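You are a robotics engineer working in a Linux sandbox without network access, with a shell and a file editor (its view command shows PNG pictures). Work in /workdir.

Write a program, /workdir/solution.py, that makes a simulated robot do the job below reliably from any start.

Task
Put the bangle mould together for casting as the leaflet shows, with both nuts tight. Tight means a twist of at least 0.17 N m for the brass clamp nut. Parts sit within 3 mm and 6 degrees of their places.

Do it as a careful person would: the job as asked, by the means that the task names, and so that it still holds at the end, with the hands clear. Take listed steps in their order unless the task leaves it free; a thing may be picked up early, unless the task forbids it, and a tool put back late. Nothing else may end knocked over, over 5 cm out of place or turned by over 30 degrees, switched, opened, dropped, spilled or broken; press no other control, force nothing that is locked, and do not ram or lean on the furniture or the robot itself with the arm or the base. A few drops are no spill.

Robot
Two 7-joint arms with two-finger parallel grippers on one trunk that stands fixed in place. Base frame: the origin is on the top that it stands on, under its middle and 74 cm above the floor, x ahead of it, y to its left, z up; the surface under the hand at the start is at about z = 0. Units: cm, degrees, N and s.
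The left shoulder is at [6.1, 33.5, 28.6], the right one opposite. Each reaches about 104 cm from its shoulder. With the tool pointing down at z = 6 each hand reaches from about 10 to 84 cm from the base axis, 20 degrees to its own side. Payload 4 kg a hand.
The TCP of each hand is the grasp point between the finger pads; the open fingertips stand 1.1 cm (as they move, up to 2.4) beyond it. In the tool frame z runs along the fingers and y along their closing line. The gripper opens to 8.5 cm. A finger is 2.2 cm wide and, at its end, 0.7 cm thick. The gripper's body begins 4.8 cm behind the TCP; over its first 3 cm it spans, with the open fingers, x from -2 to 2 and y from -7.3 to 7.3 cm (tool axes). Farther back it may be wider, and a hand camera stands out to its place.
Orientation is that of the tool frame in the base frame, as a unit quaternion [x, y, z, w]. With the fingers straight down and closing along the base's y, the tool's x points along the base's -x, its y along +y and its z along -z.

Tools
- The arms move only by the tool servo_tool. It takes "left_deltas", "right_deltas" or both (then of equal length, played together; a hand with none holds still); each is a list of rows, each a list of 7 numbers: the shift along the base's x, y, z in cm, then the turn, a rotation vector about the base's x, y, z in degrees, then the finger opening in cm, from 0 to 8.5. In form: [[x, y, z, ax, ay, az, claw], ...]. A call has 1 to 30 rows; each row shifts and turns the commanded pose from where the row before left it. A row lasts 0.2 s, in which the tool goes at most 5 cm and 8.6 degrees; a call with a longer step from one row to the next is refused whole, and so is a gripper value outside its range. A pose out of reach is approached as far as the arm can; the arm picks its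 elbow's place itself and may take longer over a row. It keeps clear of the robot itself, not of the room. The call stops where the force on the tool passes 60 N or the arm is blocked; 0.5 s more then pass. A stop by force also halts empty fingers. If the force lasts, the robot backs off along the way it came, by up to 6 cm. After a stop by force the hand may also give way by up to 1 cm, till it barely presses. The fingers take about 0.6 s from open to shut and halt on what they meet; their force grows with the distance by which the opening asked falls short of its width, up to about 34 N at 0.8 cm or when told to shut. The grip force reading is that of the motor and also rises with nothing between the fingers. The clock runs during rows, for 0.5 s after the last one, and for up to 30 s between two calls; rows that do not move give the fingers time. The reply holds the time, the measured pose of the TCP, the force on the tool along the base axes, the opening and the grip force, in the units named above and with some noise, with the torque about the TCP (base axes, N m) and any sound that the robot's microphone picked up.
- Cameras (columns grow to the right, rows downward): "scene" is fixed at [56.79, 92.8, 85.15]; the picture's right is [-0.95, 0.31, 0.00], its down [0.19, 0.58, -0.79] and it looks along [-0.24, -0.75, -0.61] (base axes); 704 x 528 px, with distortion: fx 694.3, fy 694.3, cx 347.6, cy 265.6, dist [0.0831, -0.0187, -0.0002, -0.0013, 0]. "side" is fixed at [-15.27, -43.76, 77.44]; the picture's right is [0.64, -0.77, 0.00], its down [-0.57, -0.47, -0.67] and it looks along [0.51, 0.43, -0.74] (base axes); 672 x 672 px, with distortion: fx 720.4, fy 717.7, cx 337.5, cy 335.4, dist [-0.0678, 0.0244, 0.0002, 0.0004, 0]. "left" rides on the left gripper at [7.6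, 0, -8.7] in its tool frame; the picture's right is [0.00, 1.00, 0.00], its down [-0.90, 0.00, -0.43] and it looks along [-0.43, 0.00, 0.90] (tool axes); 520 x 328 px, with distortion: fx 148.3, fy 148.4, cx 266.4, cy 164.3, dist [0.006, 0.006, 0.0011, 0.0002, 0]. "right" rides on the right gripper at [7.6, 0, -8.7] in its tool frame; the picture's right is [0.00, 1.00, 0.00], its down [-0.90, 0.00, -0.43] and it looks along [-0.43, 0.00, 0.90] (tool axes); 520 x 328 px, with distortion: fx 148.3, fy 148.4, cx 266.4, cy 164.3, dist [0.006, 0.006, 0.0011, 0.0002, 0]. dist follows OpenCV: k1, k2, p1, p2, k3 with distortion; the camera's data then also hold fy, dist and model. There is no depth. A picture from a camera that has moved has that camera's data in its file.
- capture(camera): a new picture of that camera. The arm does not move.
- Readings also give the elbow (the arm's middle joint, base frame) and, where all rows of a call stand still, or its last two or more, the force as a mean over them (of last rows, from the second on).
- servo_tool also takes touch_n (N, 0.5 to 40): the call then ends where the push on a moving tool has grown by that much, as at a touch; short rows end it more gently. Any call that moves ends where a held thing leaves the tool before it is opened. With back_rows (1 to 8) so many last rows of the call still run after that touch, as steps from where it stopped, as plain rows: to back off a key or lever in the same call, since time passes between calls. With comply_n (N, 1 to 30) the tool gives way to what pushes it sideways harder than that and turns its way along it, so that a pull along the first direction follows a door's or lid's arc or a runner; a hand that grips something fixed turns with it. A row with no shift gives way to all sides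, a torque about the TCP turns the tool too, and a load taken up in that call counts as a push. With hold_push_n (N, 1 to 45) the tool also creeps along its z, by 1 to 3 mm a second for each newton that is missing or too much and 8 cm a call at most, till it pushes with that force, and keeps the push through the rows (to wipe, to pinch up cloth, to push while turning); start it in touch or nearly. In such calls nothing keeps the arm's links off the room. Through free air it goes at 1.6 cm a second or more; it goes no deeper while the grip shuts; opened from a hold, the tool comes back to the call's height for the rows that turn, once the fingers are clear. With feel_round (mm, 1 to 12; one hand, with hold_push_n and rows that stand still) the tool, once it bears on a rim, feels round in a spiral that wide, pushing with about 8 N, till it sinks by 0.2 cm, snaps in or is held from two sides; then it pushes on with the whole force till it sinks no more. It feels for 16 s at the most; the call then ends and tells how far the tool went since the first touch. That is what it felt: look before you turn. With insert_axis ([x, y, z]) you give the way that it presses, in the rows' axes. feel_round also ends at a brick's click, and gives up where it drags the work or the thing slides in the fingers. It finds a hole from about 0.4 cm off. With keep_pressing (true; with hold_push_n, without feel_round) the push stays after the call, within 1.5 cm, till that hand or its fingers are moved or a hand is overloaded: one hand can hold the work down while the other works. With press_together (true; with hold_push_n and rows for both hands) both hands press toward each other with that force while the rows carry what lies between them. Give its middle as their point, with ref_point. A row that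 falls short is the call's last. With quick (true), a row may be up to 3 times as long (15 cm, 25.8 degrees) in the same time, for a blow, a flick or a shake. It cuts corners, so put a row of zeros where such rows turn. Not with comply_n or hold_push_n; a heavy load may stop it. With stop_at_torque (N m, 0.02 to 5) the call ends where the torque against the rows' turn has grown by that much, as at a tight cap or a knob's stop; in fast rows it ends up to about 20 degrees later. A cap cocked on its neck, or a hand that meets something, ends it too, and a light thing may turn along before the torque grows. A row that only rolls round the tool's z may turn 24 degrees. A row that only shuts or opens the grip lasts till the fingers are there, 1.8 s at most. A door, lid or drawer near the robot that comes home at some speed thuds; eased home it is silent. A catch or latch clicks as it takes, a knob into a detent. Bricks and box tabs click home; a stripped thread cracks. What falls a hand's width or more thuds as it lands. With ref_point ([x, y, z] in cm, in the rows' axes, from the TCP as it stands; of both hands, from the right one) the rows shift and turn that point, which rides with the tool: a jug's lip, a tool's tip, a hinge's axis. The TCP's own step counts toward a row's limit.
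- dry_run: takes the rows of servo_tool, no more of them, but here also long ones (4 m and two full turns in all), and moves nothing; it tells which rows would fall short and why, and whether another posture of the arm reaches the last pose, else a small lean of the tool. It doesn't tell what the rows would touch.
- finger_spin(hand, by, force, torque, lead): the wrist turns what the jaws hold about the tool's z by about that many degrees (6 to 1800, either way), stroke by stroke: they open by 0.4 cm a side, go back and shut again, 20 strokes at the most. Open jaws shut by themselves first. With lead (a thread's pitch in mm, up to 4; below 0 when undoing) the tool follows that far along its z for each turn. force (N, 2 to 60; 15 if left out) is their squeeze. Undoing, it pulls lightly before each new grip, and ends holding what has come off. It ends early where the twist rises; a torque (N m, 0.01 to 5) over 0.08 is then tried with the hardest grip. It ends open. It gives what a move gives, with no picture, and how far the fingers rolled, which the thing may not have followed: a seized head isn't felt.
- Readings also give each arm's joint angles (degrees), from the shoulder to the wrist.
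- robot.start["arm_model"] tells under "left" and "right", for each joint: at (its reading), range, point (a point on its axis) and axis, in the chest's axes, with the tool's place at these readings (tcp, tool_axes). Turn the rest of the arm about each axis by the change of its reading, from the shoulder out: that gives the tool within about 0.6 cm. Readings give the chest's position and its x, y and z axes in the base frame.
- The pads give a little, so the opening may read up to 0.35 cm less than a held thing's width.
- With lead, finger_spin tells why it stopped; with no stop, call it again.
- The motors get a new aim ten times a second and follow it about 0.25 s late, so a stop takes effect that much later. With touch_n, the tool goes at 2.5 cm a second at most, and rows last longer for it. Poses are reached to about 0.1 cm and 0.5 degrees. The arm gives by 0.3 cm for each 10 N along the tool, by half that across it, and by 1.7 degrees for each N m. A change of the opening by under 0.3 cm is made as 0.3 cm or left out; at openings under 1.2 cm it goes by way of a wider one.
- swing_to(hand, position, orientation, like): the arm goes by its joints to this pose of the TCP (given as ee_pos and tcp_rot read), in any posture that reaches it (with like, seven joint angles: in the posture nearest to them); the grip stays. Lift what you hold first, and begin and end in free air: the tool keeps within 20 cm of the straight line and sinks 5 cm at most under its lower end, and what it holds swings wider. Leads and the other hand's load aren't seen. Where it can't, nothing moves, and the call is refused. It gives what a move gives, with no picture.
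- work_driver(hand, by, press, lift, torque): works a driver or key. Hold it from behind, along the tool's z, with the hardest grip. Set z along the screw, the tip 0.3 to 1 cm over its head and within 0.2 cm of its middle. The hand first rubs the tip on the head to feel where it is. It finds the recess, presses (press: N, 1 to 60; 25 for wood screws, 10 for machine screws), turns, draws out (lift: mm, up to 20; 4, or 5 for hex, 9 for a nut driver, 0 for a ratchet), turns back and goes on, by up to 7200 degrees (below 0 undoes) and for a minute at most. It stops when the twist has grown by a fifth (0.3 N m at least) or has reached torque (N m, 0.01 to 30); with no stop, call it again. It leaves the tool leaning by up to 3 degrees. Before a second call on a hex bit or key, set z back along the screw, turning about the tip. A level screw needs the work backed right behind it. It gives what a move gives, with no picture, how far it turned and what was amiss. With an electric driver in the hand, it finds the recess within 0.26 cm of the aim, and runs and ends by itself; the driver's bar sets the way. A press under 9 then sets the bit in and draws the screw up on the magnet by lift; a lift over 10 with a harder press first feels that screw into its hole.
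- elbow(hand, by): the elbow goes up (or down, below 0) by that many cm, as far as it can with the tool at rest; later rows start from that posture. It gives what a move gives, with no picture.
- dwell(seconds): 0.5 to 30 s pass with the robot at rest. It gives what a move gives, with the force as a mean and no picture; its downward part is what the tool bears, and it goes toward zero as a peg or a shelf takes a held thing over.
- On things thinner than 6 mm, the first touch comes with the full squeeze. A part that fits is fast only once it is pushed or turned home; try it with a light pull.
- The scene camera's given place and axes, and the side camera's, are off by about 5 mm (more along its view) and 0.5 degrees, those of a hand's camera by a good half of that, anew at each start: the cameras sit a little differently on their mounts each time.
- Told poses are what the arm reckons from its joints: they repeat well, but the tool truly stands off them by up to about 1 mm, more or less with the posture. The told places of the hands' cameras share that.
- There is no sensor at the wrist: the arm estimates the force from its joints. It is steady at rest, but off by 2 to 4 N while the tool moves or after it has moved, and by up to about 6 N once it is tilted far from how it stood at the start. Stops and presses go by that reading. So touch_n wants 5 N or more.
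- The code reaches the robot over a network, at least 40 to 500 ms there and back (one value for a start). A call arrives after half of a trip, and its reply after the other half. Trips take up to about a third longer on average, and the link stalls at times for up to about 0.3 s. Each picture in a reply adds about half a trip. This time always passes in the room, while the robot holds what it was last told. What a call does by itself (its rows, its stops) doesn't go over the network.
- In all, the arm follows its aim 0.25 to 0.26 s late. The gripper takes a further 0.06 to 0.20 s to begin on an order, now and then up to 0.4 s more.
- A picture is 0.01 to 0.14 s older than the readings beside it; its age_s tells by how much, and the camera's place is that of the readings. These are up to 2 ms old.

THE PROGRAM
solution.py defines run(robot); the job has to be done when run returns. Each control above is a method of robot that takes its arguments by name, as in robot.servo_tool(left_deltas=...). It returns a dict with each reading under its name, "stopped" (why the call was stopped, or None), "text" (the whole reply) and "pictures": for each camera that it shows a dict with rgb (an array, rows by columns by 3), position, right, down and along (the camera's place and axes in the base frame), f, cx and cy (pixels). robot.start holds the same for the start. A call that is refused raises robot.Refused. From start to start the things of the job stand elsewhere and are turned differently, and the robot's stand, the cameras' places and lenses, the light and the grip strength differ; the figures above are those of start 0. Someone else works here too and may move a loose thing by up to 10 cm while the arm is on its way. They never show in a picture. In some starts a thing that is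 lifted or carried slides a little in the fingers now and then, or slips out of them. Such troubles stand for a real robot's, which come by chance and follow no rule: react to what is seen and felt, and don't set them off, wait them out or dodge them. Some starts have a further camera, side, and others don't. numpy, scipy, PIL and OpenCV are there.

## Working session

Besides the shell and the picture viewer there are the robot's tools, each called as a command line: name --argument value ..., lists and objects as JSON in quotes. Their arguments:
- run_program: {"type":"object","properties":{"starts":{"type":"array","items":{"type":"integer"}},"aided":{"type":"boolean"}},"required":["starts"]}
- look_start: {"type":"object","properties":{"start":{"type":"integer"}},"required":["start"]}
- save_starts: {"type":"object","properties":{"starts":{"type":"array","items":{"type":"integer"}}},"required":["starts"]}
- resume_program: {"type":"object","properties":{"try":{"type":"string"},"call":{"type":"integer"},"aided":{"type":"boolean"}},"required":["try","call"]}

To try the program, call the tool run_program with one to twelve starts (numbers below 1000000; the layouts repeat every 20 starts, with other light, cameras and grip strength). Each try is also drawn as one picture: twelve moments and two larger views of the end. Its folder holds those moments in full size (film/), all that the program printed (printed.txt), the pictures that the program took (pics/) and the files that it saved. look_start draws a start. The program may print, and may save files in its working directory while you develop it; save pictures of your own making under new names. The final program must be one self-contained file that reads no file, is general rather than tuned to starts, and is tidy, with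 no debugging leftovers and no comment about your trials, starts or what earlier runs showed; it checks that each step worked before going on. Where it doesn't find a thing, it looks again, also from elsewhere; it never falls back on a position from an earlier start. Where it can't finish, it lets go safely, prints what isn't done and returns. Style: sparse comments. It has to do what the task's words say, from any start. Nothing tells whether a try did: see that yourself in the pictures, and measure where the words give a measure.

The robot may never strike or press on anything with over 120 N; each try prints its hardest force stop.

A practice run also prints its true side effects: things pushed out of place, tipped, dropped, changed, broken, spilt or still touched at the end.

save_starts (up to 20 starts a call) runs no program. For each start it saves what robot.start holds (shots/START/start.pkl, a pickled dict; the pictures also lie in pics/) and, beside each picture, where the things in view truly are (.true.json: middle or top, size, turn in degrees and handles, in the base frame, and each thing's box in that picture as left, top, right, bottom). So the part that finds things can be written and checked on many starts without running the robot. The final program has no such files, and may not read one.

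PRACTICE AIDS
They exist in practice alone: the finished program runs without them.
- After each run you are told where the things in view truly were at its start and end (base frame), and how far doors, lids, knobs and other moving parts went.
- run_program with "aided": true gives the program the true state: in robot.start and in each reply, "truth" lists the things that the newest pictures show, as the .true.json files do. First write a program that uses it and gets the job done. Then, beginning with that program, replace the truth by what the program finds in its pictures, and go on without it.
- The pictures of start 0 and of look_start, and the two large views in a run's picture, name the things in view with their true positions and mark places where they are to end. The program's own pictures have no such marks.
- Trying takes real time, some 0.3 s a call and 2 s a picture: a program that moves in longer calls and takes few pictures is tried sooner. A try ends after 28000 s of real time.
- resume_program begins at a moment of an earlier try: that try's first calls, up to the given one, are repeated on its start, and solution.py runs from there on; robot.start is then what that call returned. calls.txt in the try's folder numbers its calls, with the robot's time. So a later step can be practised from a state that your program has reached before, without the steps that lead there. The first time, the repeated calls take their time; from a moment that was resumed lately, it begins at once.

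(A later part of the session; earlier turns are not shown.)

run_program --starts '[20,21,22,23,24,25,26,27,28,29]' --aided true

```text
start 20: the program ran to its end; ended at 35 s after 16 calls; force stops 0; side effects: none; picture: runs/014_start20/film.png
truly, at the start (base frame, cm): mould base plate middle [34.7, 2.3, 2.5], turned -111.0 degrees; mould core middle [22.7, 24.3, 3.2], turned 8.0 degrees; pink half shell middle [33.5, 30.0, 1.5], turned 176.0 degrees; pink half shell middle [32.8, 19.4, 1.5], turned 79.0 degrees; blue mould plate middle [34.8, -20.0, 1.6], turned -90.0 degrees; orange pouring cone middle [23.3, -13.5, 3.1], turned -90.0 degrees; green vent tube middle [24.5, -29.0, 2.5], turned 173.0 degrees; brass clamp nut middle [30.2, -32.5, 1.3], turned 23.0 degrees; brass clamp nut middle [29.1, -11.1, 1.8], turned 4.0 degrees; leaflet middle [55.8, 6.5, 13.3], turned -94.0 degrees; black felt tray middle [30.8, -20.0, 0.9], turned -90.0 degrees; grey felt tray middle [29.9, 25.3, 0.6], turned -101.0 degrees
truly, at the end (base frame, cm): mould base plate middle [34.7, 2.3, 2.5], turned -111.0 degrees; mould core middle [22.7, 24.3, 3.2], turned 8.0 degrees; pink half shell middle [33.5, 30.0, 1.5], turned 176.0 degrees; pink half shell middle [32.8, 19.4, 1.5], turned 79.0 degrees; blue mould plate middle [34.8, -20.0, 1.6], turned -90.0 degrees; orange pouring cone middle [23.3, -13.5, 3.1], turned -90.0 degrees; green vent tube middle [24.5, -29.0, 2.5], turned 173.0 degrees; brass clamp nut middle [30.2, -32.5, 1.3], turned 23.0 degrees; brass clamp nut middle [29.1, -11.1, 1.8], turned 4.0 degrees; grey felt tray middle [29.9, 25.3, 0.6], turned -101.0 degrees; black felt tray middle [30.8, -20.0, 0.9], turned -90.0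 degrees; leaflet middle [55.8, 6.5, 13.3], turned -94.0 degrees
  #1 1.1 servo_tool l  [43.77, 14.1, 31.89] F [-0.6, 0.0, 0.4] T [0.02, -0.05, 0.02] w 8.52 0.1 J [4, 18, -31, 85, 9, 79, 144]
  #2 8.9 swing_to l {'position': [28.0, 34.0, 25.0]} [27.97, 34.0, 25.01] F [-0.3, 0.0, 0.8] T [0.12, -0.09, 0.03] w 8.52 0.0 J [-5, -8, -2, 125, 0, 63, 3]
  #3 10.2 servo_tool r  [49.9, -34.29, 31.06] F [-0.9, 0.9, -0.4] T [-0.11, 0.06, -0.04] w 8.52 0.1 J [39, 26, 63, 85, -23, 83, -155]
  #4 18.9 swing_to r {'position': [28.0, -34.0, 25.0]} [27.96, -33.96, 25.01] F [-0.5, 0.6, -0.7] T [-0.04, 0.09, 0.04] w 8.52 0.1 J [-2, -8, 0, 125, 0, 63, 3]
  #5 capture {'camera': 'left'}
  #6 21.8 swing_to l {'position': [26.0, 19.0, 22.0]} [25.95, 18.97, 22.03] F [0.2, 1.0, 0.5] T [-0.09, 0.09, -0.11] w 8.52 0.1 J [22, -2, -12, 126, 0, 56, -34]
  #7 capture {'camera': 'left'}
  #8 24.2 swing_to l {'position': [26.0, 4.0, 22.0]} [25.96, 3.99, 22.03] F [0.9, 0.9, 0.2] T [-0.18, 0.25, -0.13] w 8.52 0.1 J [54, 12, -2, 110, 0, 58, -56]
  #9 capture {'camera': 'left'}
  #10 28.1 swing_to l {'position': [28.0, 34.0, 25.0]} [28.04, 33.99, 24.98] F [-0.2, 0.9, -0.4] T [-0.24, -0.14, -0.05] w 8.52 0.0 J [0, -8, 2, 125, 0, 63, 2]
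  #11 capture {'camera': 'right'}
  #12 31.0 swing_to r {'position': [26.0, -19.0, 22.0]} [25.96, -19.04, 21.98] F [0.2, 0.9, 0.7] T [-0.1, 0.04, -0.19] w 8.52 0.1 J [24, -2, -11, 126, 0, 56, -34]
  #13 capture {'camera': 'right'}
  #14 33.4 swing_to r {'position': [26.0, -4.0, 22.0]} [25.98, -3.98, 21.95] F [0.8, -0.6, -1.3] T [0.15, 0.19, -0.1] w 8.52 0.1 J [54, 12, -2, 110, 1, 58, -56]
  #15 capture {'camera': 'right'}
  #16 34.7 dwell r {'seconds': 0.5} [25.99, -4.02, 21.97] F [0.8, -0.6, -1.1] T [0.15, 0.18, -0.09] w 8.52 0.1 J [54, 12, -2, 110, 1, 58, -56]

start 21: the program ran to its end; ended at 35 s after 16 calls; force stops 0; side effects: none; picture: runs/014_start21/film.png
truly, at the start (base frame, cm): mould base plate middle [26.1, -2.9, 2.5], turned 17.0 degrees; mould core middle [22.7, 22.0, 3.2], turned -100.0 degrees; pink half shell middle [33.9, 24.3, 1.5], turned 66.0 degrees; pink half shell middle [31.9, 15.2, 1.5], turned 80.0 degrees; blue mould plate middle [34.8, -25.0, 1.6], turned -90.0 degrees; orange pouring cone middle [25.8, -18.1, 2.6], turned 38.0 degrees; green vent tube middle [31.5, -33.5, 2.5], turned -170.0 degrees; brass clamp nut middle [23.3, -28.2, 1.8], turned -90.0 degrees; brass clamp nut middle [25.1, -37.7, 1.3], turned 28.0 degrees; leaflet middle [56.2, -8.8, 13.3], turned -86.0 degrees; black felt tray middle [30.8, -25.0, 0.9], turned -90.0 degrees; grey felt tray middle [28.9, 21.0, 0.6], turned -100.0 degrees
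truly, at the end (base frame, cm): mould base plate middle [26.1, -2.9, 2.5], turned 17.0 degrees; mould core middle [22.7, 22.0, 3.2], turned -100.0 degrees; pink half shell middle [33.9, 24.3, 1.5], turned 66.0 degrees; pink half shell middle [31.9, 15.2, 1.5], turned 80.0 degrees; blue mould plate middle [34.8, -25.0, 1.6], turned -90.0 degrees; orange pouring cone middle [25.8, -18.1, 2.6], turned 38.0 degrees; green vent tube middle [31.5, -33.5, 2.5], turned -170.0 degrees; brass clamp nut middle [23.3, -28.2, 1.8], turned -90.0 degrees; brass clamp nut middle [25.1, -37.7, 1.3], turned 28.0 degrees; grey felt tray middle [28.9, 21.0, 0.6], turned -100.0 degrees; black felt tray middle [30.8, -25.0, 0.9], turned -90.0 degrees; leaflet middle [56.2, -8.8, 13.3], turned -86.0 degrees
  #1 1.3 servo_tool l  [37.32, -4.04, 31.04] F [0.2, 0.3, -2.1] T [-0.03, 0.04, -0.11] w 8.52 0.0 J [38, 26, -19, 74, 8, 82, 124]
  #2 8.2 swing_to l {'position': [28.0, 34.0, 25.0]} [27.98, 33.97, 25.02] F [1.1, -1.4, -1.0] T [0.29, 0.12, 0.05] w 8.52 0.1 J [-2, -8, 1, 125, 0, 63, 3]
  #3 9.6 servo_tool r  [45.76, -54.16, 31.02] F [-1.2, -1.4, 0.7] T [0.04, 0.04, -0.04] w 8.52 0.1 J [-4, 21, 35, 83, -12, 80, -140]
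  #4 17.7 swing_to r {'position': [28.0, -34.0, 25.0]} [28.04, -34.03, 25.0] F [-2.4, -0.5, 1.6] T [0.05, -0.42, -0.04] w 8.52 0.1 J [0, -8, 3, 125, 0, 63, 2]
  #5 capture {'camera': 'left'}
  #6 20.8 swing_to l {'position': [26.0, 19.0, 22.0]} [26.0, 18.97, 22.02] F [0.1, 1.3, -1.1] T [-0.19, 0.17, 0.12] w 8.52 0.1 J [27, -2, -8, 126, 0, 56, -34]
  #7 capture {'camera': 'left'}
  #8 23.3 swing_to l {'position': [26.0, 4.0, 22.0]} [25.98, 3.96, 21.98] F [0.4, 1.9, -0.5] T [-0.2, 0.14, 0.11] w 8.52 0.0 J [54, 12, -2, 110, 0, 58, -55]
  #9 capture {'camera': 'left'}
  #10 27.5 swing_to l {'position': [28.0, 34.0, 25.0]} [27.96, 34.02, 24.97] F [0.2, -1.1, -0.4] T [0.08, 0.01, 0.02] w 8.52 0.0 J [-1, -8, 2, 125, 0, 63, 2]
  #11 capture {'camera': 'right'}
  #12 30.6 swing_to r {'position': [26.0, -19.0, 22.0]} [26.03, -19.0, 21.95] F [-1.5, -1.0, 2.8] T [-0.21, -0.13, 0.04] w 8.52 0.0 J [27, -2, -7, 126, 0, 56, -34]
  #13 capture {'camera': 'right'}
  #14 33.0 swing_to r {'position': [26.0, -4.0, 22.0]} [25.99, -3.94, 22.01] F [-1.7, -1.4, 0.7] T [0.1, -0.35, -0.09] w 8.52 0.0 J [53, 12, -3, 110, 1, 58, -56]
  #15 capture {'camera': 'right'}
  #16 34.6 dwell r {'seconds': 0.5} [26.01, -3.99, 22.02] F [-1.7, -1.3, 0.8] T [0.07, -0.36, -0.08] w 8.52 0.2 J [53, 12, -3, 110, 1, 58, -56]

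start 22: the program ran to its end; ended at 34 s after 16 calls; force stops 0; side effects: none; picture: runs/014_start22/film.png
truly, at the start (base frame, cm): mould base plate middle [28.4, 8.7, 2.5], turned 73.0 degrees; mould core middle [18.6, 27.4, 3.2], turned 94.0 degrees; pink half shell middle [30.9, 35.6, 1.5], turned -179.0 degrees; pink half shell middle [29.5, 25.8, 1.5], turned 92.0 degrees; blue mould plate middle [29.8, -15.0, 1.6], turned -90.0 degrees; orange pouring cone middle [27.6, -23.7, 2.6], turned -178.0 degrees; green vent tube middle [23.6, -29.7, 2.0], turned -131.0 degrees; brass clamp nut middle [17.5, -24.1, 1.8], turned 125.0 degrees; brass clamp nut middle [22.4, -16.6, 1.8], turned 93.0 degrees; leaflet middle [52.3, 7.1, 13.3], turned -90.0 degrees; grey felt tray middle [25.3, 30.8, 0.6], turned -88.0 degrees; black felt tray middle [25.8, -15.0, 0.9], turned -90.0 degrees
truly, at the end (base frame, cm): mould base plate middle [28.4, 8.7, 2.5], turned 73.0 degrees; mould core middle [18.6, 27.4, 3.2], turned 94.0 degrees; pink half shell middle [30.9, 35.6, 1.5], turned -179.0 degrees; pink half shell middle [29.5, 25.8, 1.5], turned 92.0 degrees; blue mould plate middle [29.8, -15.0, 1.6], turned -90.0 degrees; orange pouring cone middle [27.6, -23.7, 2.6], turned -178.0 degrees; green vent tube middle [23.6, -29.7, 2.0], turned -131.0 degrees; brass clamp nut middle [17.5, -24.1, 1.8], turned 125.0 degrees; brass clamp nut middle [22.4, -16.6, 1.8], turned 93.0 degrees; black felt tray middle [25.8, -15.0, 0.9], turned -90.0 degrees; grey felt tray middle [25.3, 30.8, 0.6], turned -88.0 degrees; leaflet middle [52.3, 7.1, 13.3], turned -90.0 degrees
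  #1 1.2 servo_tool l  [42.37, 17.74, 31.03] F [0.8, 0.2, 0.4] T [0.03, 0.15, -0.26] w 8.51 0.0 J [-11, 17, -44, 91, 12, 77, 145]
  #2 9.2 swing_to l {'position': [28.0, 34.0, 25.0]} [28.05, 33.99, 24.98] F [1.8, 1.6, 0.2] T [-0.23, 0.21, -0.15] w 8.51 0.1 J [-6, -8, -3, 125, 0, 63, 3]
  #3 10.3 servo_tool r  [49.41, -22.71, 31.03] F [0.2, -0.7, -0.3] T [0.25, -0.02, -0.12] w 8.51 0.0 J [-20, 28, -54, 81, 22, 82, 146]
  #4 18.3 swing_to r {'position': [28.0, -34.0, 25.0]} [28.05, -34.01, 25.01] F [0.2, -1.0, -0.3] T [0.37, -0.05, -0.01] w 8.51 0.1 J [-4, -8, 0, 125, 0, 63, 4]
  #5 capture {'camera': 'left'}
  #6 21.3 swing_to l {'position': [26.0, 19.0, 22.0]} [26.02, 19.03, 22.0] F [2.6, 1.8, 0.4] T [-0.36, 0.4, -0.56] w 8.51 0.1 J [29, -2, -5, 126, 0, 56, -34]
  #7 capture {'camera': 'left'}
  #8 23.4 swing_to l {'position': [26.0, 4.0, 22.0]} [25.97, 3.93, 21.92] F [1.3, 1.6, 1.9] T [-0.21, 0.18, -0.15] w 8.51 0.0 J [54, 12, -2, 110, 0, 58, -56]
  #9 capture {'camera': 'left'}
  #10 27.4 swing_to l {'position': [28.0, 34.0, 25.0]} [27.97, 33.98, 24.99] F [0.4, 0.6, 1.1] T [-0.1, 0.05, -0.26] w 8.51 0.1 J [-1, -8, 1, 125, 0, 63, 2]
  #11 capture {'camera': 'right'}
  #12 30.4 swing_to r {'position': [26.0, -19.0, 22.0]} [25.99, -19.02, 22.03] F [2.4, -0.7, -0.1] T [0.04, 0.34, -0.04] w 8.51 0.0 J [28, -2, -6, 126, 0, 56, -34]
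  #13 capture {'camera': 'right'}
  #14 32.5 swing_to r {'position': [26.0, -4.0, 22.0]} [26.01, -3.95, 22.01] F [-1.1, -2.0, -1.4] T [0.39, -0.21, -0.05] w 8.51 0.1 J [53, 12, -2, 110, 0, 58, -56]
  #15 capture {'camera': 'right'}
  #16 33.9 dwell r {'seconds': 0.5} [26.01, -3.97, 22.0] F [-1.0, -2.1, -1.2] T [0.35, -0.22, -0.05] w 8.51 0.0 J [53, 12, -2, 110, 0, 58, -56]

start 23: the program ran to its end; ended at 36 s after 16 calls; force stops 0; side effects: none; picture: runs/014_start23/film.png
truly, at the start (base frame, cm): mould base plate middle [36.5, -2.2, 2.5], turned 134.0 degrees; mould core middle [28.2, 19.7, 3.2], turned -85.0 degrees; pink half shell middle [38.6, 25.0, 1.5], turned 101.0 degrees; pink half shell middle [38.8, 15.4, 1.5], turned 95.0 degrees; blue mould plate middle [39.8, -25.0, 1.6], turned -90.0 degrees; orange pouring cone middle [31.7, -17.2, 2.6], turned 81.0 degrees; green vent tube middle [32.4, -22.0, 1.1], turned -89.0 degrees; brass clamp nut middle [32.6, -38.0, 1.3], turned -70.0 degrees; brass clamp nut middle [27.8, -31.1, 1.8], turned -89.0 degrees; leaflet middle [61.6, -3.9, 13.3], turned -86.0 degrees; grey felt tray middle [34.4, 20.2, 0.6], turned -85.0 degrees; black felt tray middle [35.8, -25.0, 0.9], turned -90.0 degrees
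truly, at the end (base frame, cm): mould base plate middle [36.5, -2.2, 2.5], turned 134.0 degrees; mould core middle [28.2, 19.7, 3.2], turned -85.0 degrees; pink half shell middle [38.6, 25.0, 1.5], turned 101.0 degrees; pink half shell middle [38.8, 15.4, 1.5], turned 95.0 degrees; blue mould plate middle [39.8, -25.0, 1.6], turned -90.0 degrees; orange pouring cone middle [31.7, -17.2, 2.6], turned 81.0 degrees; green vent tube middle [32.4, -22.0, 1.1], turned -89.0 degrees; brass clamp nut middle [32.6, -38.0, 1.3], turned -70.0 degrees; brass clamp nut middle [27.8, -31.1, 1.8], turned -89.0 degrees; grey felt tray middle [34.4, 20.2, 0.6], turned -85.0 degrees; black felt tray middle [35.8, -25.0, 0.9], turned -90.0 degrees; leaflet middle [61.6, -3.9, 13.3], turned -86.0 degrees
  #1 1.1 servo_tool l  [44.99, 9.34, 31.06] F [-1.3, -0.2, -0.5] T [0.05, -0.29, -0.28] w 8.53 0.1 J [12, 23, -29, 80, 11, 80, 139]
  #2 8.9 swing_to l {'position': [28.0, 34.0, 25.0]} [27.97, 34.01, 25.0] F [-1.9, -0.3, 1.2] T [0.1, -0.24, -0.05] w 8.53 0.0 J [-4, -8, -1, 125, 0, 63, 3]
  #3 10.1 servo_tool r  [49.31, -46.47, 31.9] F [0.5, 0.5, 0.2] T [0.08, -0.02, 0.03] w 8.53 0.1 J [20, 27, 60, 81, -23, 85, -141]
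  #4 18.2 swing_to r {'position': [28.0, -34.0, 25.0]} [28.02, -33.96, 25.01] F [-0.4, -1.1, -0.1] T [0.22, -0.15, -0.09] w 8.53 0.1 J [0, -8, 2, 125, 0, 63, 3]
  #5 capture {'camera': 'left'}
  #6 21.5 swing_to l {'position': [26.0, 19.0, 22.0]} [26.0, 18.97, 21.99] F [-0.8, -1.0, -0.6] T [0.19, -0.09, -0.25] w 8.53 0.0 J [29, -2, -5, 126, 0, 56, -34]
  #7 capture {'camera': 'left'}
  #8 23.9 swing_to l {'position': [26.0, 4.0, 22.0]} [25.96, 3.97, 22.0] F [-0.1, -0.5, -0.2] T [0.15, 0.11, -0.07] w 8.53 0.1 J [53, 12, -2, 110, 0, 58, -56]
  #9 capture {'camera': 'left'}
  #10 28.3 swing_to l {'position': [28.0, 34.0, 25.0]} [27.99, 33.95, 25.0] F [-1.5, -1.5, 0.4] T [0.32, -0.39, -0.22] w 8.53 0.0 J [-1, -8, 2, 125, 0, 63, 2]
  #11 capture {'camera': 'right'}
  #12 31.6 swing_to r {'position': [26.0, -19.0, 22.0]} [25.98, -18.96, 21.95] F [-0.3, -0.6, 0.3] T [0.06, -0.17, -0.07] w 8.53 0.1 J [29, -2, -5, 126, 0, 56, -34]
  #13 capture {'camera': 'right'}
  #14 34.1 swing_to r {'position': [26.0, -4.0, 22.0]} [25.98, -3.97, 21.97] F [0.6, 0.0, 0.6] T [0.08, -0.04, -0.1] w 8.53 0.0 J [54, 12, -1, 110, 0, 58, -55]
  #15 capture {'camera': 'right'}
  #16 35.9 dwell r {'seconds': 0.5} [26.02, -4.02, 22.0] F [0.5, -0.1, 0.5] T [0.08, -0.03, -0.11] w 8.53 0.2 J [54, 12, -1, 110, 0, 58, -55]

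start 24: the program ran to its end; ended at 33 s after 16 calls; force stops 0; side effects: none; picture: runs/014_start24/film.png
truly, at the start (base frame, cm): mould base plate middle [31.7, 2.5, 2.5], turned -13.0 degrees; mould core middle [24.0, 18.4, 3.2], turned -37.0 degrees; pink half shell middle [34.6, 30.9, 1.5], turned -87.0 degrees; pink half shell middle [35.1, 20.5, 1.5], turned 93.0 degrees; blue mould plate middle [35.6, -17.8, 1.6], turned -85.0 degrees; orange pouring cone middle [24.9, -22.5, 1.6], turned 17.0 degrees; green vent tube middle [21.5, -34.0, 2.0], turned -166.0 degrees; brass clamp nut middle [34.6, -33.2, 1.3], turned -25.0 degrees; brass clamp nut middle [29.6, -32.3, 1.3], turned -16.0 degrees; leaflet middle [56.3, 6.5, 13.3], turned -90.0 degrees; grey felt tray middle [30.8, 25.6, 0.6], turned -87.0 degrees; black felt tray middle [31.6, -18.1, 0.9], turned -85.0 degrees
truly, at the end (base frame, cm): mould base plate middle [31.7, 2.5, 2.5], turned -13.0 degrees; mould core middle [24.0, 18.4, 3.2], turned -37.0 degrees; pink half shell middle [34.6, 30.9, 1.5], turned -87.0 degrees; pink half shell middle [35.1, 20.5, 1.5], turned 93.0 degrees; blue mould plate middle [35.6, -17.8, 1.6], turned -85.0 degrees; orange pouring cone middle [24.9, -22.5, 1.6], turned 17.0 degrees; green vent tube middle [21.5, -34.0, 2.0], turned -166.0 degrees; brass clamp nut middle [34.6, -33.2, 1.3], turned -25.0 degrees; brass clamp nut middle [29.6, -32.3, 1.3], turned -16.0 degrees; black felt tray middle [31.6, -18.1, 0.9], turned -85.0 degrees; grey felt tray middle [30.8, 25.6, 0.6], turned -87.0 degrees; leaflet middle [56.3, 6.5, 13.3], turned -90.0 degrees
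  #1 1.0 servo_tool l  [44.68, 10.74, 31.01] F [-0.2, 0.7, 0.2] T [-0.3, -0.27, -0.01] w 8.51 0.1 J [7, 23, -34, 82, 13, 79, 139]
  #2 8.6 swing_to l {'position': [28.0, 34.0, 25.0]} [27.98, 34.06, 25.03] F [0.5, 0.2, 1.0] T [-0.1, -0.07, 0.02] w 8.51 0.0 J [-4, -8, -1, 125, 0, 63, 3]
  #3 9.5 servo_tool r  [47.16, -41.38, 33.41] F [-0.6, 0.6, -0.9] T [0.03, 0.02, -0.11] w 8.51 0.1 J [28, 20, 57, 85, -17, 84, -151]
  #4 18.0 swing_to r {'position': [28.0, -34.0, 25.0]} [28.04, -34.01, 25.01] F [2.0, -1.0, 1.3] T [0.18, 0.28, 0.05] w 8.51 0.0 J [-2, -8, 1, 125, 0, 63, 3]
  #5 capture {'camera': 'left'}
  #6 20.7 swing_to l {'position': [26.0, 19.0, 22.0]} [26.02, 18.97, 21.95] F [-0.6, 0.0, 1.1] T [-0.08, -0.26, -0.08] w 8.51 0.1 J [25, -2, -10, 126, 0, 56, -34]
  #7 capture {'camera': 'left'}
  #8 22.9 swing_to l {'position': [26.0, 4.0, 22.0]} [26.0, 3.94, 21.95] F [-0.1, 0.1, 0.9] T [-0.11, -0.12, 0.06] w 8.51 0.1 J [54, 12, -2, 110, 0, 58, -56]
  #9 capture {'camera': 'left'}
  #10 26.7 swing_to l {'position': [28.0, 34.0, 25.0]} [28.0, 33.98, 25.02] F [0.7, -0.3, 0.6] T [0.02, -0.02, -0.01] w 8.51 0.0 J [-3, -8, 0, 125, 0, 63, 3]
  #11 capture {'camera': 'right'}
  #12 29.4 swing_to r {'position': [26.0, -19.0, 22.0]} [25.99, -18.93, 22.01] F [0.1, -2.4, 1.5] T [0.35, -0.07, -0.16] w 8.51 0.0 J [25, -2, -9, 126, 0, 56, -34]
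  #13 capture {'camera': 'right'}
  #14 31.6 swing_to r {'position': [26.0, -4.0, 22.0]} [26.0, -3.95, 21.97] F [1.8, -2.0, 0.7] T [0.45, 0.12, 0.03] w 8.51 0.0 J [54, 12, -1, 110, 0, 58, -56]
  #15 capture {'camera': 'right'}
  #16 32.7 dwell r {'seconds': 0.5} [26.03, -4.0, 21.99] F [1.9, -2.0, 0.8] T [0.45, 0.14, 0.04] w 8.51 0.1 J [54, 12, -1, 110, 0, 58, -56]

start 25: the program ran to its end; ended at 32 s after 16 calls; force stops 0; side effects: none; picture: runs/014_start25/film.png
truly, at the start (base frame, cm): mould base plate middle [24.9, 7.3, 2.5], turned -123.0 degrees; mould core middle [18.5, 28.3, 3.2], turned 2.0 degrees; pink half shell middle [28.9, 35.6, 1.5], turned -84.0 degrees; pink half shell middle [30.0, 25.3, 1.5], turned 96.0 degrees; blue mould plate middle [29.8, -15.0, 1.6], turned -90.0 degrees; orange pouring cone middle [25.2, -29.7, 2.1], turned 40.0 degrees; green vent tube middle [28.5, -6.6, 2.5], turned 84.0 degrees; brass clamp nut middle [16.3, -5.8, 1.8], turned 48.0 degrees; brass clamp nut middle [30.9, -28.5, 1.3], turned 40.0 degrees; leaflet middle [51.6, 15.0, 13.3], turned -90.0 degrees; black felt tray middle [25.8, -15.0, 0.9], turned -90.0 degrees; grey felt tray middle [25.5, 30.0, 0.6], turned -84.0 degrees
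truly, at the end (base frame, cm): mould base plate middle [24.9, 7.3, 2.5], turned -123.0 degrees; mould core middle [18.5, 28.3, 3.2], turned 2.0 degrees; pink half shell middle [28.9, 35.6, 1.5], turned -84.0 degrees; pink half shell middle [30.0, 25.3, 1.5], turned 96.0 degrees; blue mould plate middle [29.8, -15.0, 1.6], turned -90.0 degrees; orange pouring cone middle [25.2, -29.7, 2.1], turned 40.0 degrees; green vent tube middle [28.5, -6.6, 2.5], turned 84.0 degrees; brass clamp nut middle [16.3, -5.8, 1.8], turned 48.0 degrees; brass clamp nut middle [30.9, -28.5, 1.3], turned 40.0 degrees; black felt tray middle [25.8, -15.0, 0.9], turned -90.0 degrees; grey felt tray middle [25.5, 30.0, 0.6], turned -84.0 degrees; leaflet middle [51.6, 15.0, 13.3], turned -90.0 degrees
  #1 1.0 servo_tool l  [43.18, 15.78, 31.46] F [-0.4, -0.4, -0.5] T [0.09, -0.08, -0.19] w 8.53 0.0 J [-2, 18, -36, 88, 10, 78, 145]
  #2 8.9 swing_to l {'position': [28.0, 34.0, 25.0]} [28.01, 33.95, 24.99] F [1.2, -1.0, 1.6] T [0.12, 0.0, -0.22] w 8.53 0.0 J [-3, -8, 0, 125, 0, 63, 3]
  #3 9.8 servo_tool r  [42.76, -16.77, 33.28] F [1.6, 0.6, -2.5] T [-0.24, 0.15, -0.07] w 8.53 0.1 J [-9, 18, -44, 86, 12, 81, 144]
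  #4 17.7 swing_to r {'position': [28.0, -34.0, 25.0]} [28.04, -33.99, 24.99] F [1.3, 1.5, 0.1] T [-0.15, 0.14, -0.11] w 8.53 0.1 J [-4, -8, -2, 125, 0, 63, 3]
  #5 capture {'camera': 'left'}
  #6 20.4 swing_to l {'position': [26.0, 19.0, 22.0]} [26.03, 18.98, 22.01] F [-0.3, 2.7, -0.8] T [-0.33, -0.01, -0.08] w 8.53 0.1 J [29, -2, -5, 126, 0, 56, -34]
  #7 capture {'camera': 'left'}
  #8 22.3 swing_to l {'position': [26.0, 4.0, 22.0]} [26.0, 3.92, 22.04] F [1.1, 0.9, 1.3] T [0.04, 0.14, -0.1] w 8.53 0.0 J [54, 12, -1, 110, 0, 58, -55]
  #9 capture {'camera': 'left'}
  #10 26.1 swing_to l {'position': [28.0, 34.0, 25.0]} [28.04, 34.04, 24.99] F [2.8, -0.1, 2.1] T [0.04, 0.3, -0.04] w 8.53 0.0 J [-1, -8, 2, 125, 0, 63, 3]
  #11 capture {'camera': 'right'}
  #12 28.8 swing_to r {'position': [26.0, -19.0, 22.0]} [25.96, -18.95, 21.95] F [1.6, -1.8, 0.7] T [0.11, 0.27, -0.11] w 8.53 0.0 J [27, -2, -7, 126, 0, 56, -34]
  #13 capture {'camera': 'right'}
  #14 30.9 swing_to r {'position': [26.0, -4.0, 22.0]} [26.0, -3.96, 21.99] F [0.9, -0.7, 0.8] T [0.11, 0.0, 0.02] w 8.53 0.0 J [54, 12, -1, 110, 0, 58, -55]
  #15 capture {'camera': 'right'}
  #16 32.0 dwell r {'seconds': 0.5} [25.98, -3.98, 22.0] F [0.8, -1.0, 0.5] T [0.17, -0.02, 0.01] w 8.53 0.1 J [54, 12, -1, 110, 0, 58, -55]

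start 26: the program ran to its end; ended at 32 s after 16 calls; force stops 0; side effects: none; picture: runs/014_start26/film.png
truly, at the start (base frame, cm): mould base plate middle [32.6, 5.4, 2.5], turned 5.0 degrees; mould core middle [28.0, 28.5, 3.2], turned -89.0 degrees; pink half shell middle [38.1, 33.8, 1.5], turned -89.0 degrees; pink half shell middle [38.3, 23.4, 1.5], turned 91.0 degrees; blue mould plate middle [38.3, -12.6, 1.6], turned -107.0 degrees; orange pouring cone middle [29.0, -8.8, 3.1], turned -88.0 degrees; green vent tube middle [29.6, -29.5, 2.0], turned -103.0 degrees; brass clamp nut middle [41.4, -24.4, 1.8], turned 24.0 degrees; brass clamp nut middle [34.0, -23.2, 1.8], turned 148.0 degrees; leaflet middle [61.8, 10.3, 13.3], turned -88.0 degrees; black felt tray middle [36.7, -15.0, 0.9], turned -88.0 degrees; grey felt tray middle [34.2, 28.6, 0.6], turned -89.0 degrees
truly, at the end (base frame, cm): mould base plate middle [32.6, 5.4, 2.5], turned 5.0 degrees; mould core middle [28.0, 28.5, 3.2], turned -89.0 degrees; pink half shell middle [38.1, 33.8, 1.5], turned -89.0 degrees; pink half shell middle [38.3, 23.4, 1.5], turned 91.0 degrees; blue mould plate middle [38.3, -12.6, 1.6], turned -107.0 degrees; orange pouring cone middle [29.0, -8.8, 3.1], turned -88.0 degrees; green vent tube middle [29.6, -29.5, 2.0], turned -103.0 degrees; brass clamp nut middle [41.4, -24.4, 1.8], turned 24.0 degrees; brass clamp nut middle [34.0, -23.2, 1.8], turned 148.0 degrees; black felt tray middle [36.7, -15.0, 0.9], turned -88.0 degrees; grey felt tray middle [34.2, 28.6, 0.6], turned -89.0 degrees; leaflet middle [61.8, 10.3, 13.3], turned -88.0 degrees
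  #1 1.0 servo_tool l  [44.56, 11.55, 32.99] F [3.3, -1.9, -0.4] T [0.29, 0.56, 0.09] w 8.52 0.0 J [2, 23, -42, 79, 15, 83, 137]
  #2 8.5 swing_to l {'position': [28.0, 34.0, 25.0]} [27.99, 33.95, 24.96] F [3.9, -0.8, -2.1] T [0.09, 0.54, 0.16] w 8.52 0.0 J [-6, -8, -3, 125, 0, 63, 3]
  #3 9.4 servo_tool r  [38.32, -25.37, 33.42] F [0.5, -0.5, -0.4] T [-0.02, 0.06, 0.02] w 8.52 0.0 J [-51, 17, -82, 97, 17, 81, 147]
  #4 17.4 swing_to r {'position': [28.0, -34.0, 25.0]} [27.98, -34.0, 24.97] F [-1.4, -1.9, -2.7] T [0.22, -0.09, 0.11] w 8.52 0.0 J [-5, -8, -2, 125, 0, 63, 3]
  #5 capture {'camera': 'left'}
  #6 20.1 swing_to l {'position': [26.0, 19.0, 22.0]} [26.01, 18.95, 22.01] F [0.6, -0.8, 1.3] T [0.07, 0.01, 0.21] w 8.52 0.0 J [24, -2, -11, 126, 0, 56, -34]
  #7 capture {'camera': 'left'}
  #8 22.5 swing_to l {'position': [26.0, 4.0, 22.0]} [26.0, 4.0, 22.02] F [3.9, 1.4, -0.5] T [-0.35, 0.57, 0.26] w 8.52 0.0 J [54, 12, -1, 110, 0, 58, -55]
  #9 capture {'camera': 'left'}
  #10 26.3 swing_to l {'position': [28.0, 34.0, 25.0]} [27.96, 34.01, 25.03] F [1.2, -1.4, -1.0] T [0.16, 0.09, 0.16] w 8.52 0.0 J [0, -8, 2, 125, 0, 63, 2]
  #11 capture {'camera': 'right'}
  #12 29.0 swing_to r {'position': [26.0, -19.0, 22.0]} [25.99, -18.95, 21.98] F [-2.6, -0.7, -0.9] T [0.19, -0.39, 0.24] w 8.52 0.2 J [24, -2, -10, 126, 0, 56, -34]
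  #13 capture {'camera': 'right'}
  #14 31.2 swing_to r {'position': [26.0, -4.0, 22.0]} [25.98, -3.95, 21.92] F [0.2, 0.1, -0.9] T [0.03, -0.03, 0.17] w 8.52 0.0 J [53, 12, -2, 110, 0, 57, -56]
  #15 capture {'camera': 'right'}
  #16 32.4 dwell r {'seconds': 0.5} [26.0, -4.0, 21.96] F [0.2, 0.5, -0.6] T [-0.23, 0.05, 0.13] w 8.52 0.1 J [53, 12, -2, 110, 0, 58, -56]

start 27: the program ran to its end; ended at 35 s after 16 calls; force stops 0; side effects: none; picture: runs/014_start27/film.png
truly, at the start (base frame, cm): mould base plate middle [37.2, -1.5, 2.5], turned 103.0 degrees; mould core middle [29.6, 21.0, 3.2], turned -90.0 degrees; pink half shell middle [39.8, 26.2, 1.5], turned -90.0 degrees; pink half shell middle [39.8, 15.8, 1.5], turned 90.0 degrees; blue mould plate middle [39.8, -25.0, 1.6], turned -90.0 degrees; orange pouring cone middle [28.3, -18.5, 3.1], turned -90.0 degrees; green vent tube middle [31.3, -22.4, 2.5], turned -78.0 degrees; brass clamp nut middle [31.9, -27.0, 1.8], turned 155.0 degrees; brass clamp nut middle [38.4, -34.0, 1.8], turned 63.0 degrees; leaflet middle [61.9, -4.8, 13.3], turned -88.0 degrees; black felt tray middle [35.8, -25.0, 0.9], turned -90.0 degrees; grey felt tray middle [35.8, 21.0, 0.6], turned -90.0 degrees
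truly, at the end (base frame, cm): mould base plate middle [37.2, -1.5, 2.5], turned 103.0 degrees; mould core middle [29.6, 21.0, 3.2], turned -90.0 degrees; pink half shell middle [39.8, 26.2, 1.5], turned -90.0 degrees; pink half shell middle [39.8, 15.8, 1.5], turned 90.0 degrees; blue mould plate middle [39.8, -25.0, 1.6], turned -90.0 degrees; orange pouring cone middle [28.3, -18.5, 3.1], turned -90.0 degrees; green vent tube middle [31.3, -22.4, 2.5], turned -78.0 degrees; brass clamp nut middle [31.9, -27.0, 1.8], turned 155.0 degrees; brass clamp nut middle [38.4, -34.0, 1.8], turned 63.0 degrees; grey felt tray middle [35.8, 21.0, 0.6], turned -90.0 degrees; black felt tray middle [35.8, -25.0, 0.9], turned -90.0 degrees; leaflet middle [61.9, -4.8, 13.3], turned -88.0 degrees
  #1 1.1 servo_tool l  [53.69, 8.26, 31.0] F [0.2, -2.1, 0.8] T [0.41, 0.04, 0.06] w 8.51 0.1 J [14, 35, -26, 61, 14, 87, 143]
  #2 8.9 swing_to l {'position': [28.0, 34.0, 25.0]} [27.96, 33.97, 25.0] F [0.8, -1.3, 0.5] T [0.42, -0.08, 0.26] w 8.51 0.0 J [-2, -8, 0, 125, 0, 63, 3]
  #3 10.2 servo_tool r  [46.48, -37.99, 30.97] F [-0.3, -0.2, -0.3] T [0.19, 0.09, -0.13] w 8.51 0.1 J [35, 19, 58, 91, -17, 79, -155]
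  #4 18.9 swing_to r {'position': [28.0, -34.0, 25.0]} [28.0, -34.01, 25.03] F [2.4, 0.4, -0.7] T [-0.09, 0.47, 0.01] w 8.51 0.0 J [0, -8, 2, 125, 0, 63, 2]
  #5 capture {'camera': 'left'}
  #6 21.9 swing_to l {'position': [26.0, 19.0, 22.0]} [25.97, 19.0, 21.97] F [-0.6, -0.1, 0.5] T [0.24, -0.2, 0.07] w 8.51 0.1 J [27, -2, -7, 126, 0, 56, -34]
  #7 capture {'camera': 'left'}
  #8 24.0 swing_to l {'position': [26.0, 4.0, 22.0]} [25.99, 3.96, 21.97] F [0.1, -0.9, -0.4] T [0.35, 0.01, 0.22] w 8.51 0.0 J [53, 12, -3, 110, 1, 58, -56]
  #9 capture {'camera': 'left'}
  #10 28.0 swing_to l {'position': [28.0, 34.0, 25.0]} [27.97, 34.02, 25.0] F [-0.2, -1.7, -0.1] T [0.39, -0.28, 0.09] w 8.51 0.2 J [0, -8, 2, 125, 0, 63, 3]
  #11 capture {'camera': 'right'}
  #12 31.0 swing_to r {'position': [26.0, -19.0, 22.0]} [25.99, -19.03, 22.01] F [0.2, -0.5, 1.3] T [0.12, 0.09, -0.02] w 8.51 0.0 J [27, -2, -7, 126, 0, 56, -34]
  #13 capture {'camera': 'right'}
  #14 33.1 swing_to r {'position': [26.0, -4.0, 22.0]} [25.97, -3.97, 21.93] F [0.4, -0.3, -0.1] T [0.13, 0.0, 0.17] w 8.51 0.1 J [52, 12, -3, 110, 1, 58, -56]
  #15 capture {'camera': 'right'}
  #16 34.5 dwell r {'seconds': 0.5} [26.0, -4.02, 21.99] F [0.5, -0.1, -0.2] T [0.14, -0.04, 0.09] w 8.51 0.1 J [52, 12, -3, 110, 1, 58, -56]

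start 28: the program ran to its end; ended at 39 s after 16 calls; force stops 0; side effects: none; picture: runs/014_start28/film.png
truly, at the start (base frame, cm): mould base plate middle [33.9, -6.6, 2.5], turned 154.0 degrees; mould core middle [29.6, 16.0, 3.2], turned -90.0 degrees; pink half shell middle [39.8, 21.2, 1.5], turned -90.0 degrees; pink half shell middle [39.8, 10.8, 1.5], turned 90.0 degrees; blue mould plate middle [40.9, -29.2, 1.6], turned -93.0 degrees; orange pouring cone middle [32.8, -22.9, 2.6], turned -66.0 degrees; green vent tube middle [36.9, -38.4, 2.5], turned 65.0 degrees; brass clamp nut middle [27.4, -32.2, 1.8], turned 163.0 degrees; brass clamp nut middle [32.4, -42.8, 1.3], turned -123.0 degrees; leaflet middle [61.6, -7.9, 13.3], turned -87.0 degrees; black felt tray middle [36.9, -29.0, 0.9], turned -93.0 degrees; grey felt tray middle [35.8, 16.0, 0.6], turned -90.0 degrees
truly, at the end (base frame, cm): mould base plate middle [33.9, -6.6, 2.5], turned 154.0 degrees; mould core middle [29.6, 16.0, 3.2], turned -90.0 degrees; pink half shell middle [39.8, 21.2, 1.5], turned -90.0 degrees; pink half shell middle [39.8, 10.8, 1.5], turned 90.0 degrees; blue mould plate middle [40.9, -29.2, 1.6], turned -93.0 degrees; orange pouring cone middle [32.8, -22.9, 2.6], turned -66.0 degrees; green vent tube middle [36.9, -38.4, 2.5], turned 65.0 degrees; brass clamp nut middle [27.4, -32.2, 1.8], turned 163.0 degrees; brass clamp nut middle [32.4, -42.8, 1.3], turned -123.0 degrees; grey felt tray middle [35.8, 16.0, 0.6], turned -90.0 degrees; black felt tray middle [36.9, -29.0, 0.9], turned -93.0 degrees; leaflet middle [61.6, -7.9, 13.3], turned -87.0 degrees
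  #1 1.1 servo_tool l  [54.32, -1.78, 31.09] F [0.6, -1.1, 0.4] T [0.15, 0.15, -0.15] w 8.53 0.0 J [32, 42, -9, 44, 6, 94, 142]
  #2 9.1 swing_to l {'position': [28.0, 34.0, 25.0]} [27.95, 34.03, 24.99] F [0.6, 0.3, 3.9] T [0.05, 0.03, 0.06] w 8.53 0.0 J [-3, -8, 0, 125, 0, 63, 3]
  #3 10.4 servo_tool r  [44.06, -49.32, 31.03] F [0.0, 0.1, 0.2] T [-0.07, -0.01, -0.04] w 8.53 0.1 J [11, 18, 47, 90, -13, 78, -143]
  #4 18.7 swing_to r {'position': [28.0, -34.0, 25.0]} [28.01, -33.97, 24.97] F [0.1, 1.3, 2.8] T [-0.34, -0.22, 0.12] w 8.53 0.1 J [0, -8, 2, 125, 1, 63, 2]
  #5 capture {'camera': 'left'}
  #6 22.3 swing_to l {'position': [26.0, 19.0, 22.0]} [26.04, 19.02, 22.02] F [0.2, -1.0, 1.4] T [0.14, 0.13, -0.2] w 8.53 0.2 J [23, -2, -11, 126, 0, 56, -34]
  #7 capture {'camera': 'left'}
  #8 25.4 swing_to l {'position': [26.0, 4.0, 22.0]} [26.02, 4.0, 22.05] F [-0.7, 0.9, 2.1] T [-0.1, -0.19, -0.1] w 8.53 0.1 J [54, 12, -2, 110, 1, 58, -56]
  #9 capture {'camera': 'left'}
  #10 29.9 swing_to l {'position': [28.0, 34.0, 25.0]} [27.96, 34.04, 24.97] F [1.0, -0.6, 3.0] T [-0.03, 0.11, -0.09] w 8.53 0.0 J [0, -8, 3, 125, 0, 63, 2]
  #11 capture {'camera': 'right'}
  #12 33.4 swing_to r {'position': [26.0, -19.0, 22.0]} [26.04, -18.98, 21.96] F [0.5, -0.9, 2.2] T [-0.03, 0.0, 0.1] w 8.53 0.0 J [23, -2, -12, 126, 0, 56, -35]
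  #13 capture {'camera': 'right'}
  #14 36.4 swing_to r {'position': [26.0, -4.0, 22.0]} [25.94, -3.96, 22.0] F [-1.0, -0.3, -0.2] T [-0.08, -0.36, 0.07] w 8.53 0.1 J [54, 12, -1, 110, 0, 58, -55]
  #15 capture {'camera': 'right'}
  #16 38.4 dwell r {'seconds': 0.5} [25.97, -4.01, 22.01] F [-0.9, -0.2, -0.2] T [-0.09, -0.34, 0.06] w 8.53 0.1 J [54, 12, -1, 110, 0, 58, -55]

start 29: the program ran to its end; ended at 38 s after 16 calls; force stops 0; side effects: none; picture: runs/014_start29/film.png
truly, at the start (base frame, cm): mould base plate middle [27.0, 14.7, 2.5], turned 172.0 degrees; mould core middle [18.6, 34.9, 3.2], turned -94.0 degrees; pink half shell middle [29.1, 39.4, 1.5], turned -94.0 degrees; pink half shell middle [28.4, 29.0, 1.5], turned 86.0 degrees; blue mould plate middle [29.0, -7.8, 1.6], turned -88.0 degrees; orange pouring cone middle [19.7, -4.1, 2.6], turned 79.0 degrees; green vent tube middle [28.5, -23.1, 2.0], turned 49.0 degrees; brass clamp nut middle [18.5, -24.1, 1.3], turned 34.0 degrees; brass clamp nut middle [18.9, -17.1, 1.8], turned -121.0 degrees; leaflet middle [49.6, 16.8, 13.3], turned -93.0 degrees; grey felt tray middle [24.8, 34.5, 0.6], turned -94.0 degrees; black felt tray middle [25.0, -7.9, 0.9], turned -88.0 degrees
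truly, at the end (base frame, cm): mould base plate middle [27.0, 14.7, 2.5], turned 172.0 degrees; mould core middle [18.6, 34.9, 3.2], turned -94.0 degrees; pink half shell middle [29.1, 39.4, 1.5], turned -94.0 degrees; pink half shell middle [28.4, 29.0, 1.5], turned 86.0 degrees; blue mould plate middle [29.0, -7.8, 1.6], turned -88.0 degrees; orange pouring cone middle [19.7, -4.1, 2.6], turned 79.0 degrees; green vent tube middle [28.5, -23.1, 2.0], turned 49.0 degrees; brass clamp nut middle [18.5, -24.1, 1.3], turned 34.0 degrees; brass clamp nut middle [18.9, -17.1, 1.8], turned -121.0 degrees; black felt tray middle [25.0, -7.9, 0.9], turned -88.0 degrees; grey felt tray middle [24.8, 34.5, 0.6], turned -94.0 degrees; leaflet middle [49.6, 16.8, 13.3], turned -93.0 degrees
  #1 1.3 servo_tool l  [48.51, 24.44, 31.04] F [2.1, 0.2, -1.9] T [-0.1, 0.36, -0.1] w 8.52 0.1 J [-23, 25, -52, 84, 20, 80, 150]
  #2 9.8 swing_to l {'position': [28.0, 34.0, 25.0]} [28.01, 34.03, 25.0] F [1.2, 1.4, -0.7] T [-0.2, 0.02, -0.01] w 8.52 0.1 J [-6, -8, -3, 125, 0, 63, 3]
  #3 11.1 servo_tool r  [44.1, -12.88, 31.63] F [-1.0, 0.6, 0.3] T [0.03, -0.21, -0.2] w 8.52 0.1 J [1, 21, -40, 84, 14, 80, 139]
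  #4 19.0 swing_to r {'position': [28.0, -34.0, 25.0]} [27.97, -34.0, 24.98] F [-0.2, -0.4, 0.8] T [0.19, 0.04, 0.05] w 8.52 0.0 J [-6, -8, -3, 125, 0, 63, 4]
  #5 capture {'camera': 'left'}
  #6 22.5 swing_to l {'position': [26.0, 19.0, 22.0]} [26.01, 18.95, 21.97] F [2.6, 0.8, -0.8] T [-0.07, 0.37, -0.04] w 8.52 0.1 J [31, -2, -4, 126, 0, 56, -35]
  #7 capture {'camera': 'left'}
  #8 25.3 swing_to l {'position': [26.0, 4.0, 22.0]} [25.98, 3.89, 22.03] F [3.5, 0.2, -0.8] T [0.15, 0.45, -0.13] w 8.52 0.1 J [55, 12, -1, 110, 0, 58, -56]
  #9 capture {'camera': 'left'}
  #10 29.8 swing_to l {'position': [28.0, 34.0, 25.0]} [28.03, 34.04, 24.99] F [1.7, 0.7, -2.0] T [0.12, 0.14, -0.02] w 8.52 0.1 J [-1, -8, 1, 125, 0, 63, 2]
  #11 capture {'camera': 'right'}
  #12 33.3 swing_to r {'position': [26.0, -19.0, 22.0]} [25.98, -18.95, 21.96] F [0.0, 0.1, -0.7] T [0.08, -0.04, -0.03] w 8.52 0.0 J [30, -2, -5, 126, 0, 56, -34]
  #13 capture {'camera': 'right'}
  #14 36.0 swing_to r {'position': [26.0, -4.0, 22.0]} [25.95, -3.92, 21.94] F [0.3, 1.5, -0.3] T [-0.08, -0.02, 0.02] w 8.52 0.0 J [54, 12, -1, 110, 0, 58, -56]
  #15 capture {'camera': 'right'}
  #16 38.0 dwell r {'seconds': 0.5} [25.99, -3.98, 21.95] F [0.8, 1.6, -0.1] T [-0.1, 0.05, 0.02] w 8.52 0.0 J [54, 12, -1, 110, 0, 58, -56]
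```

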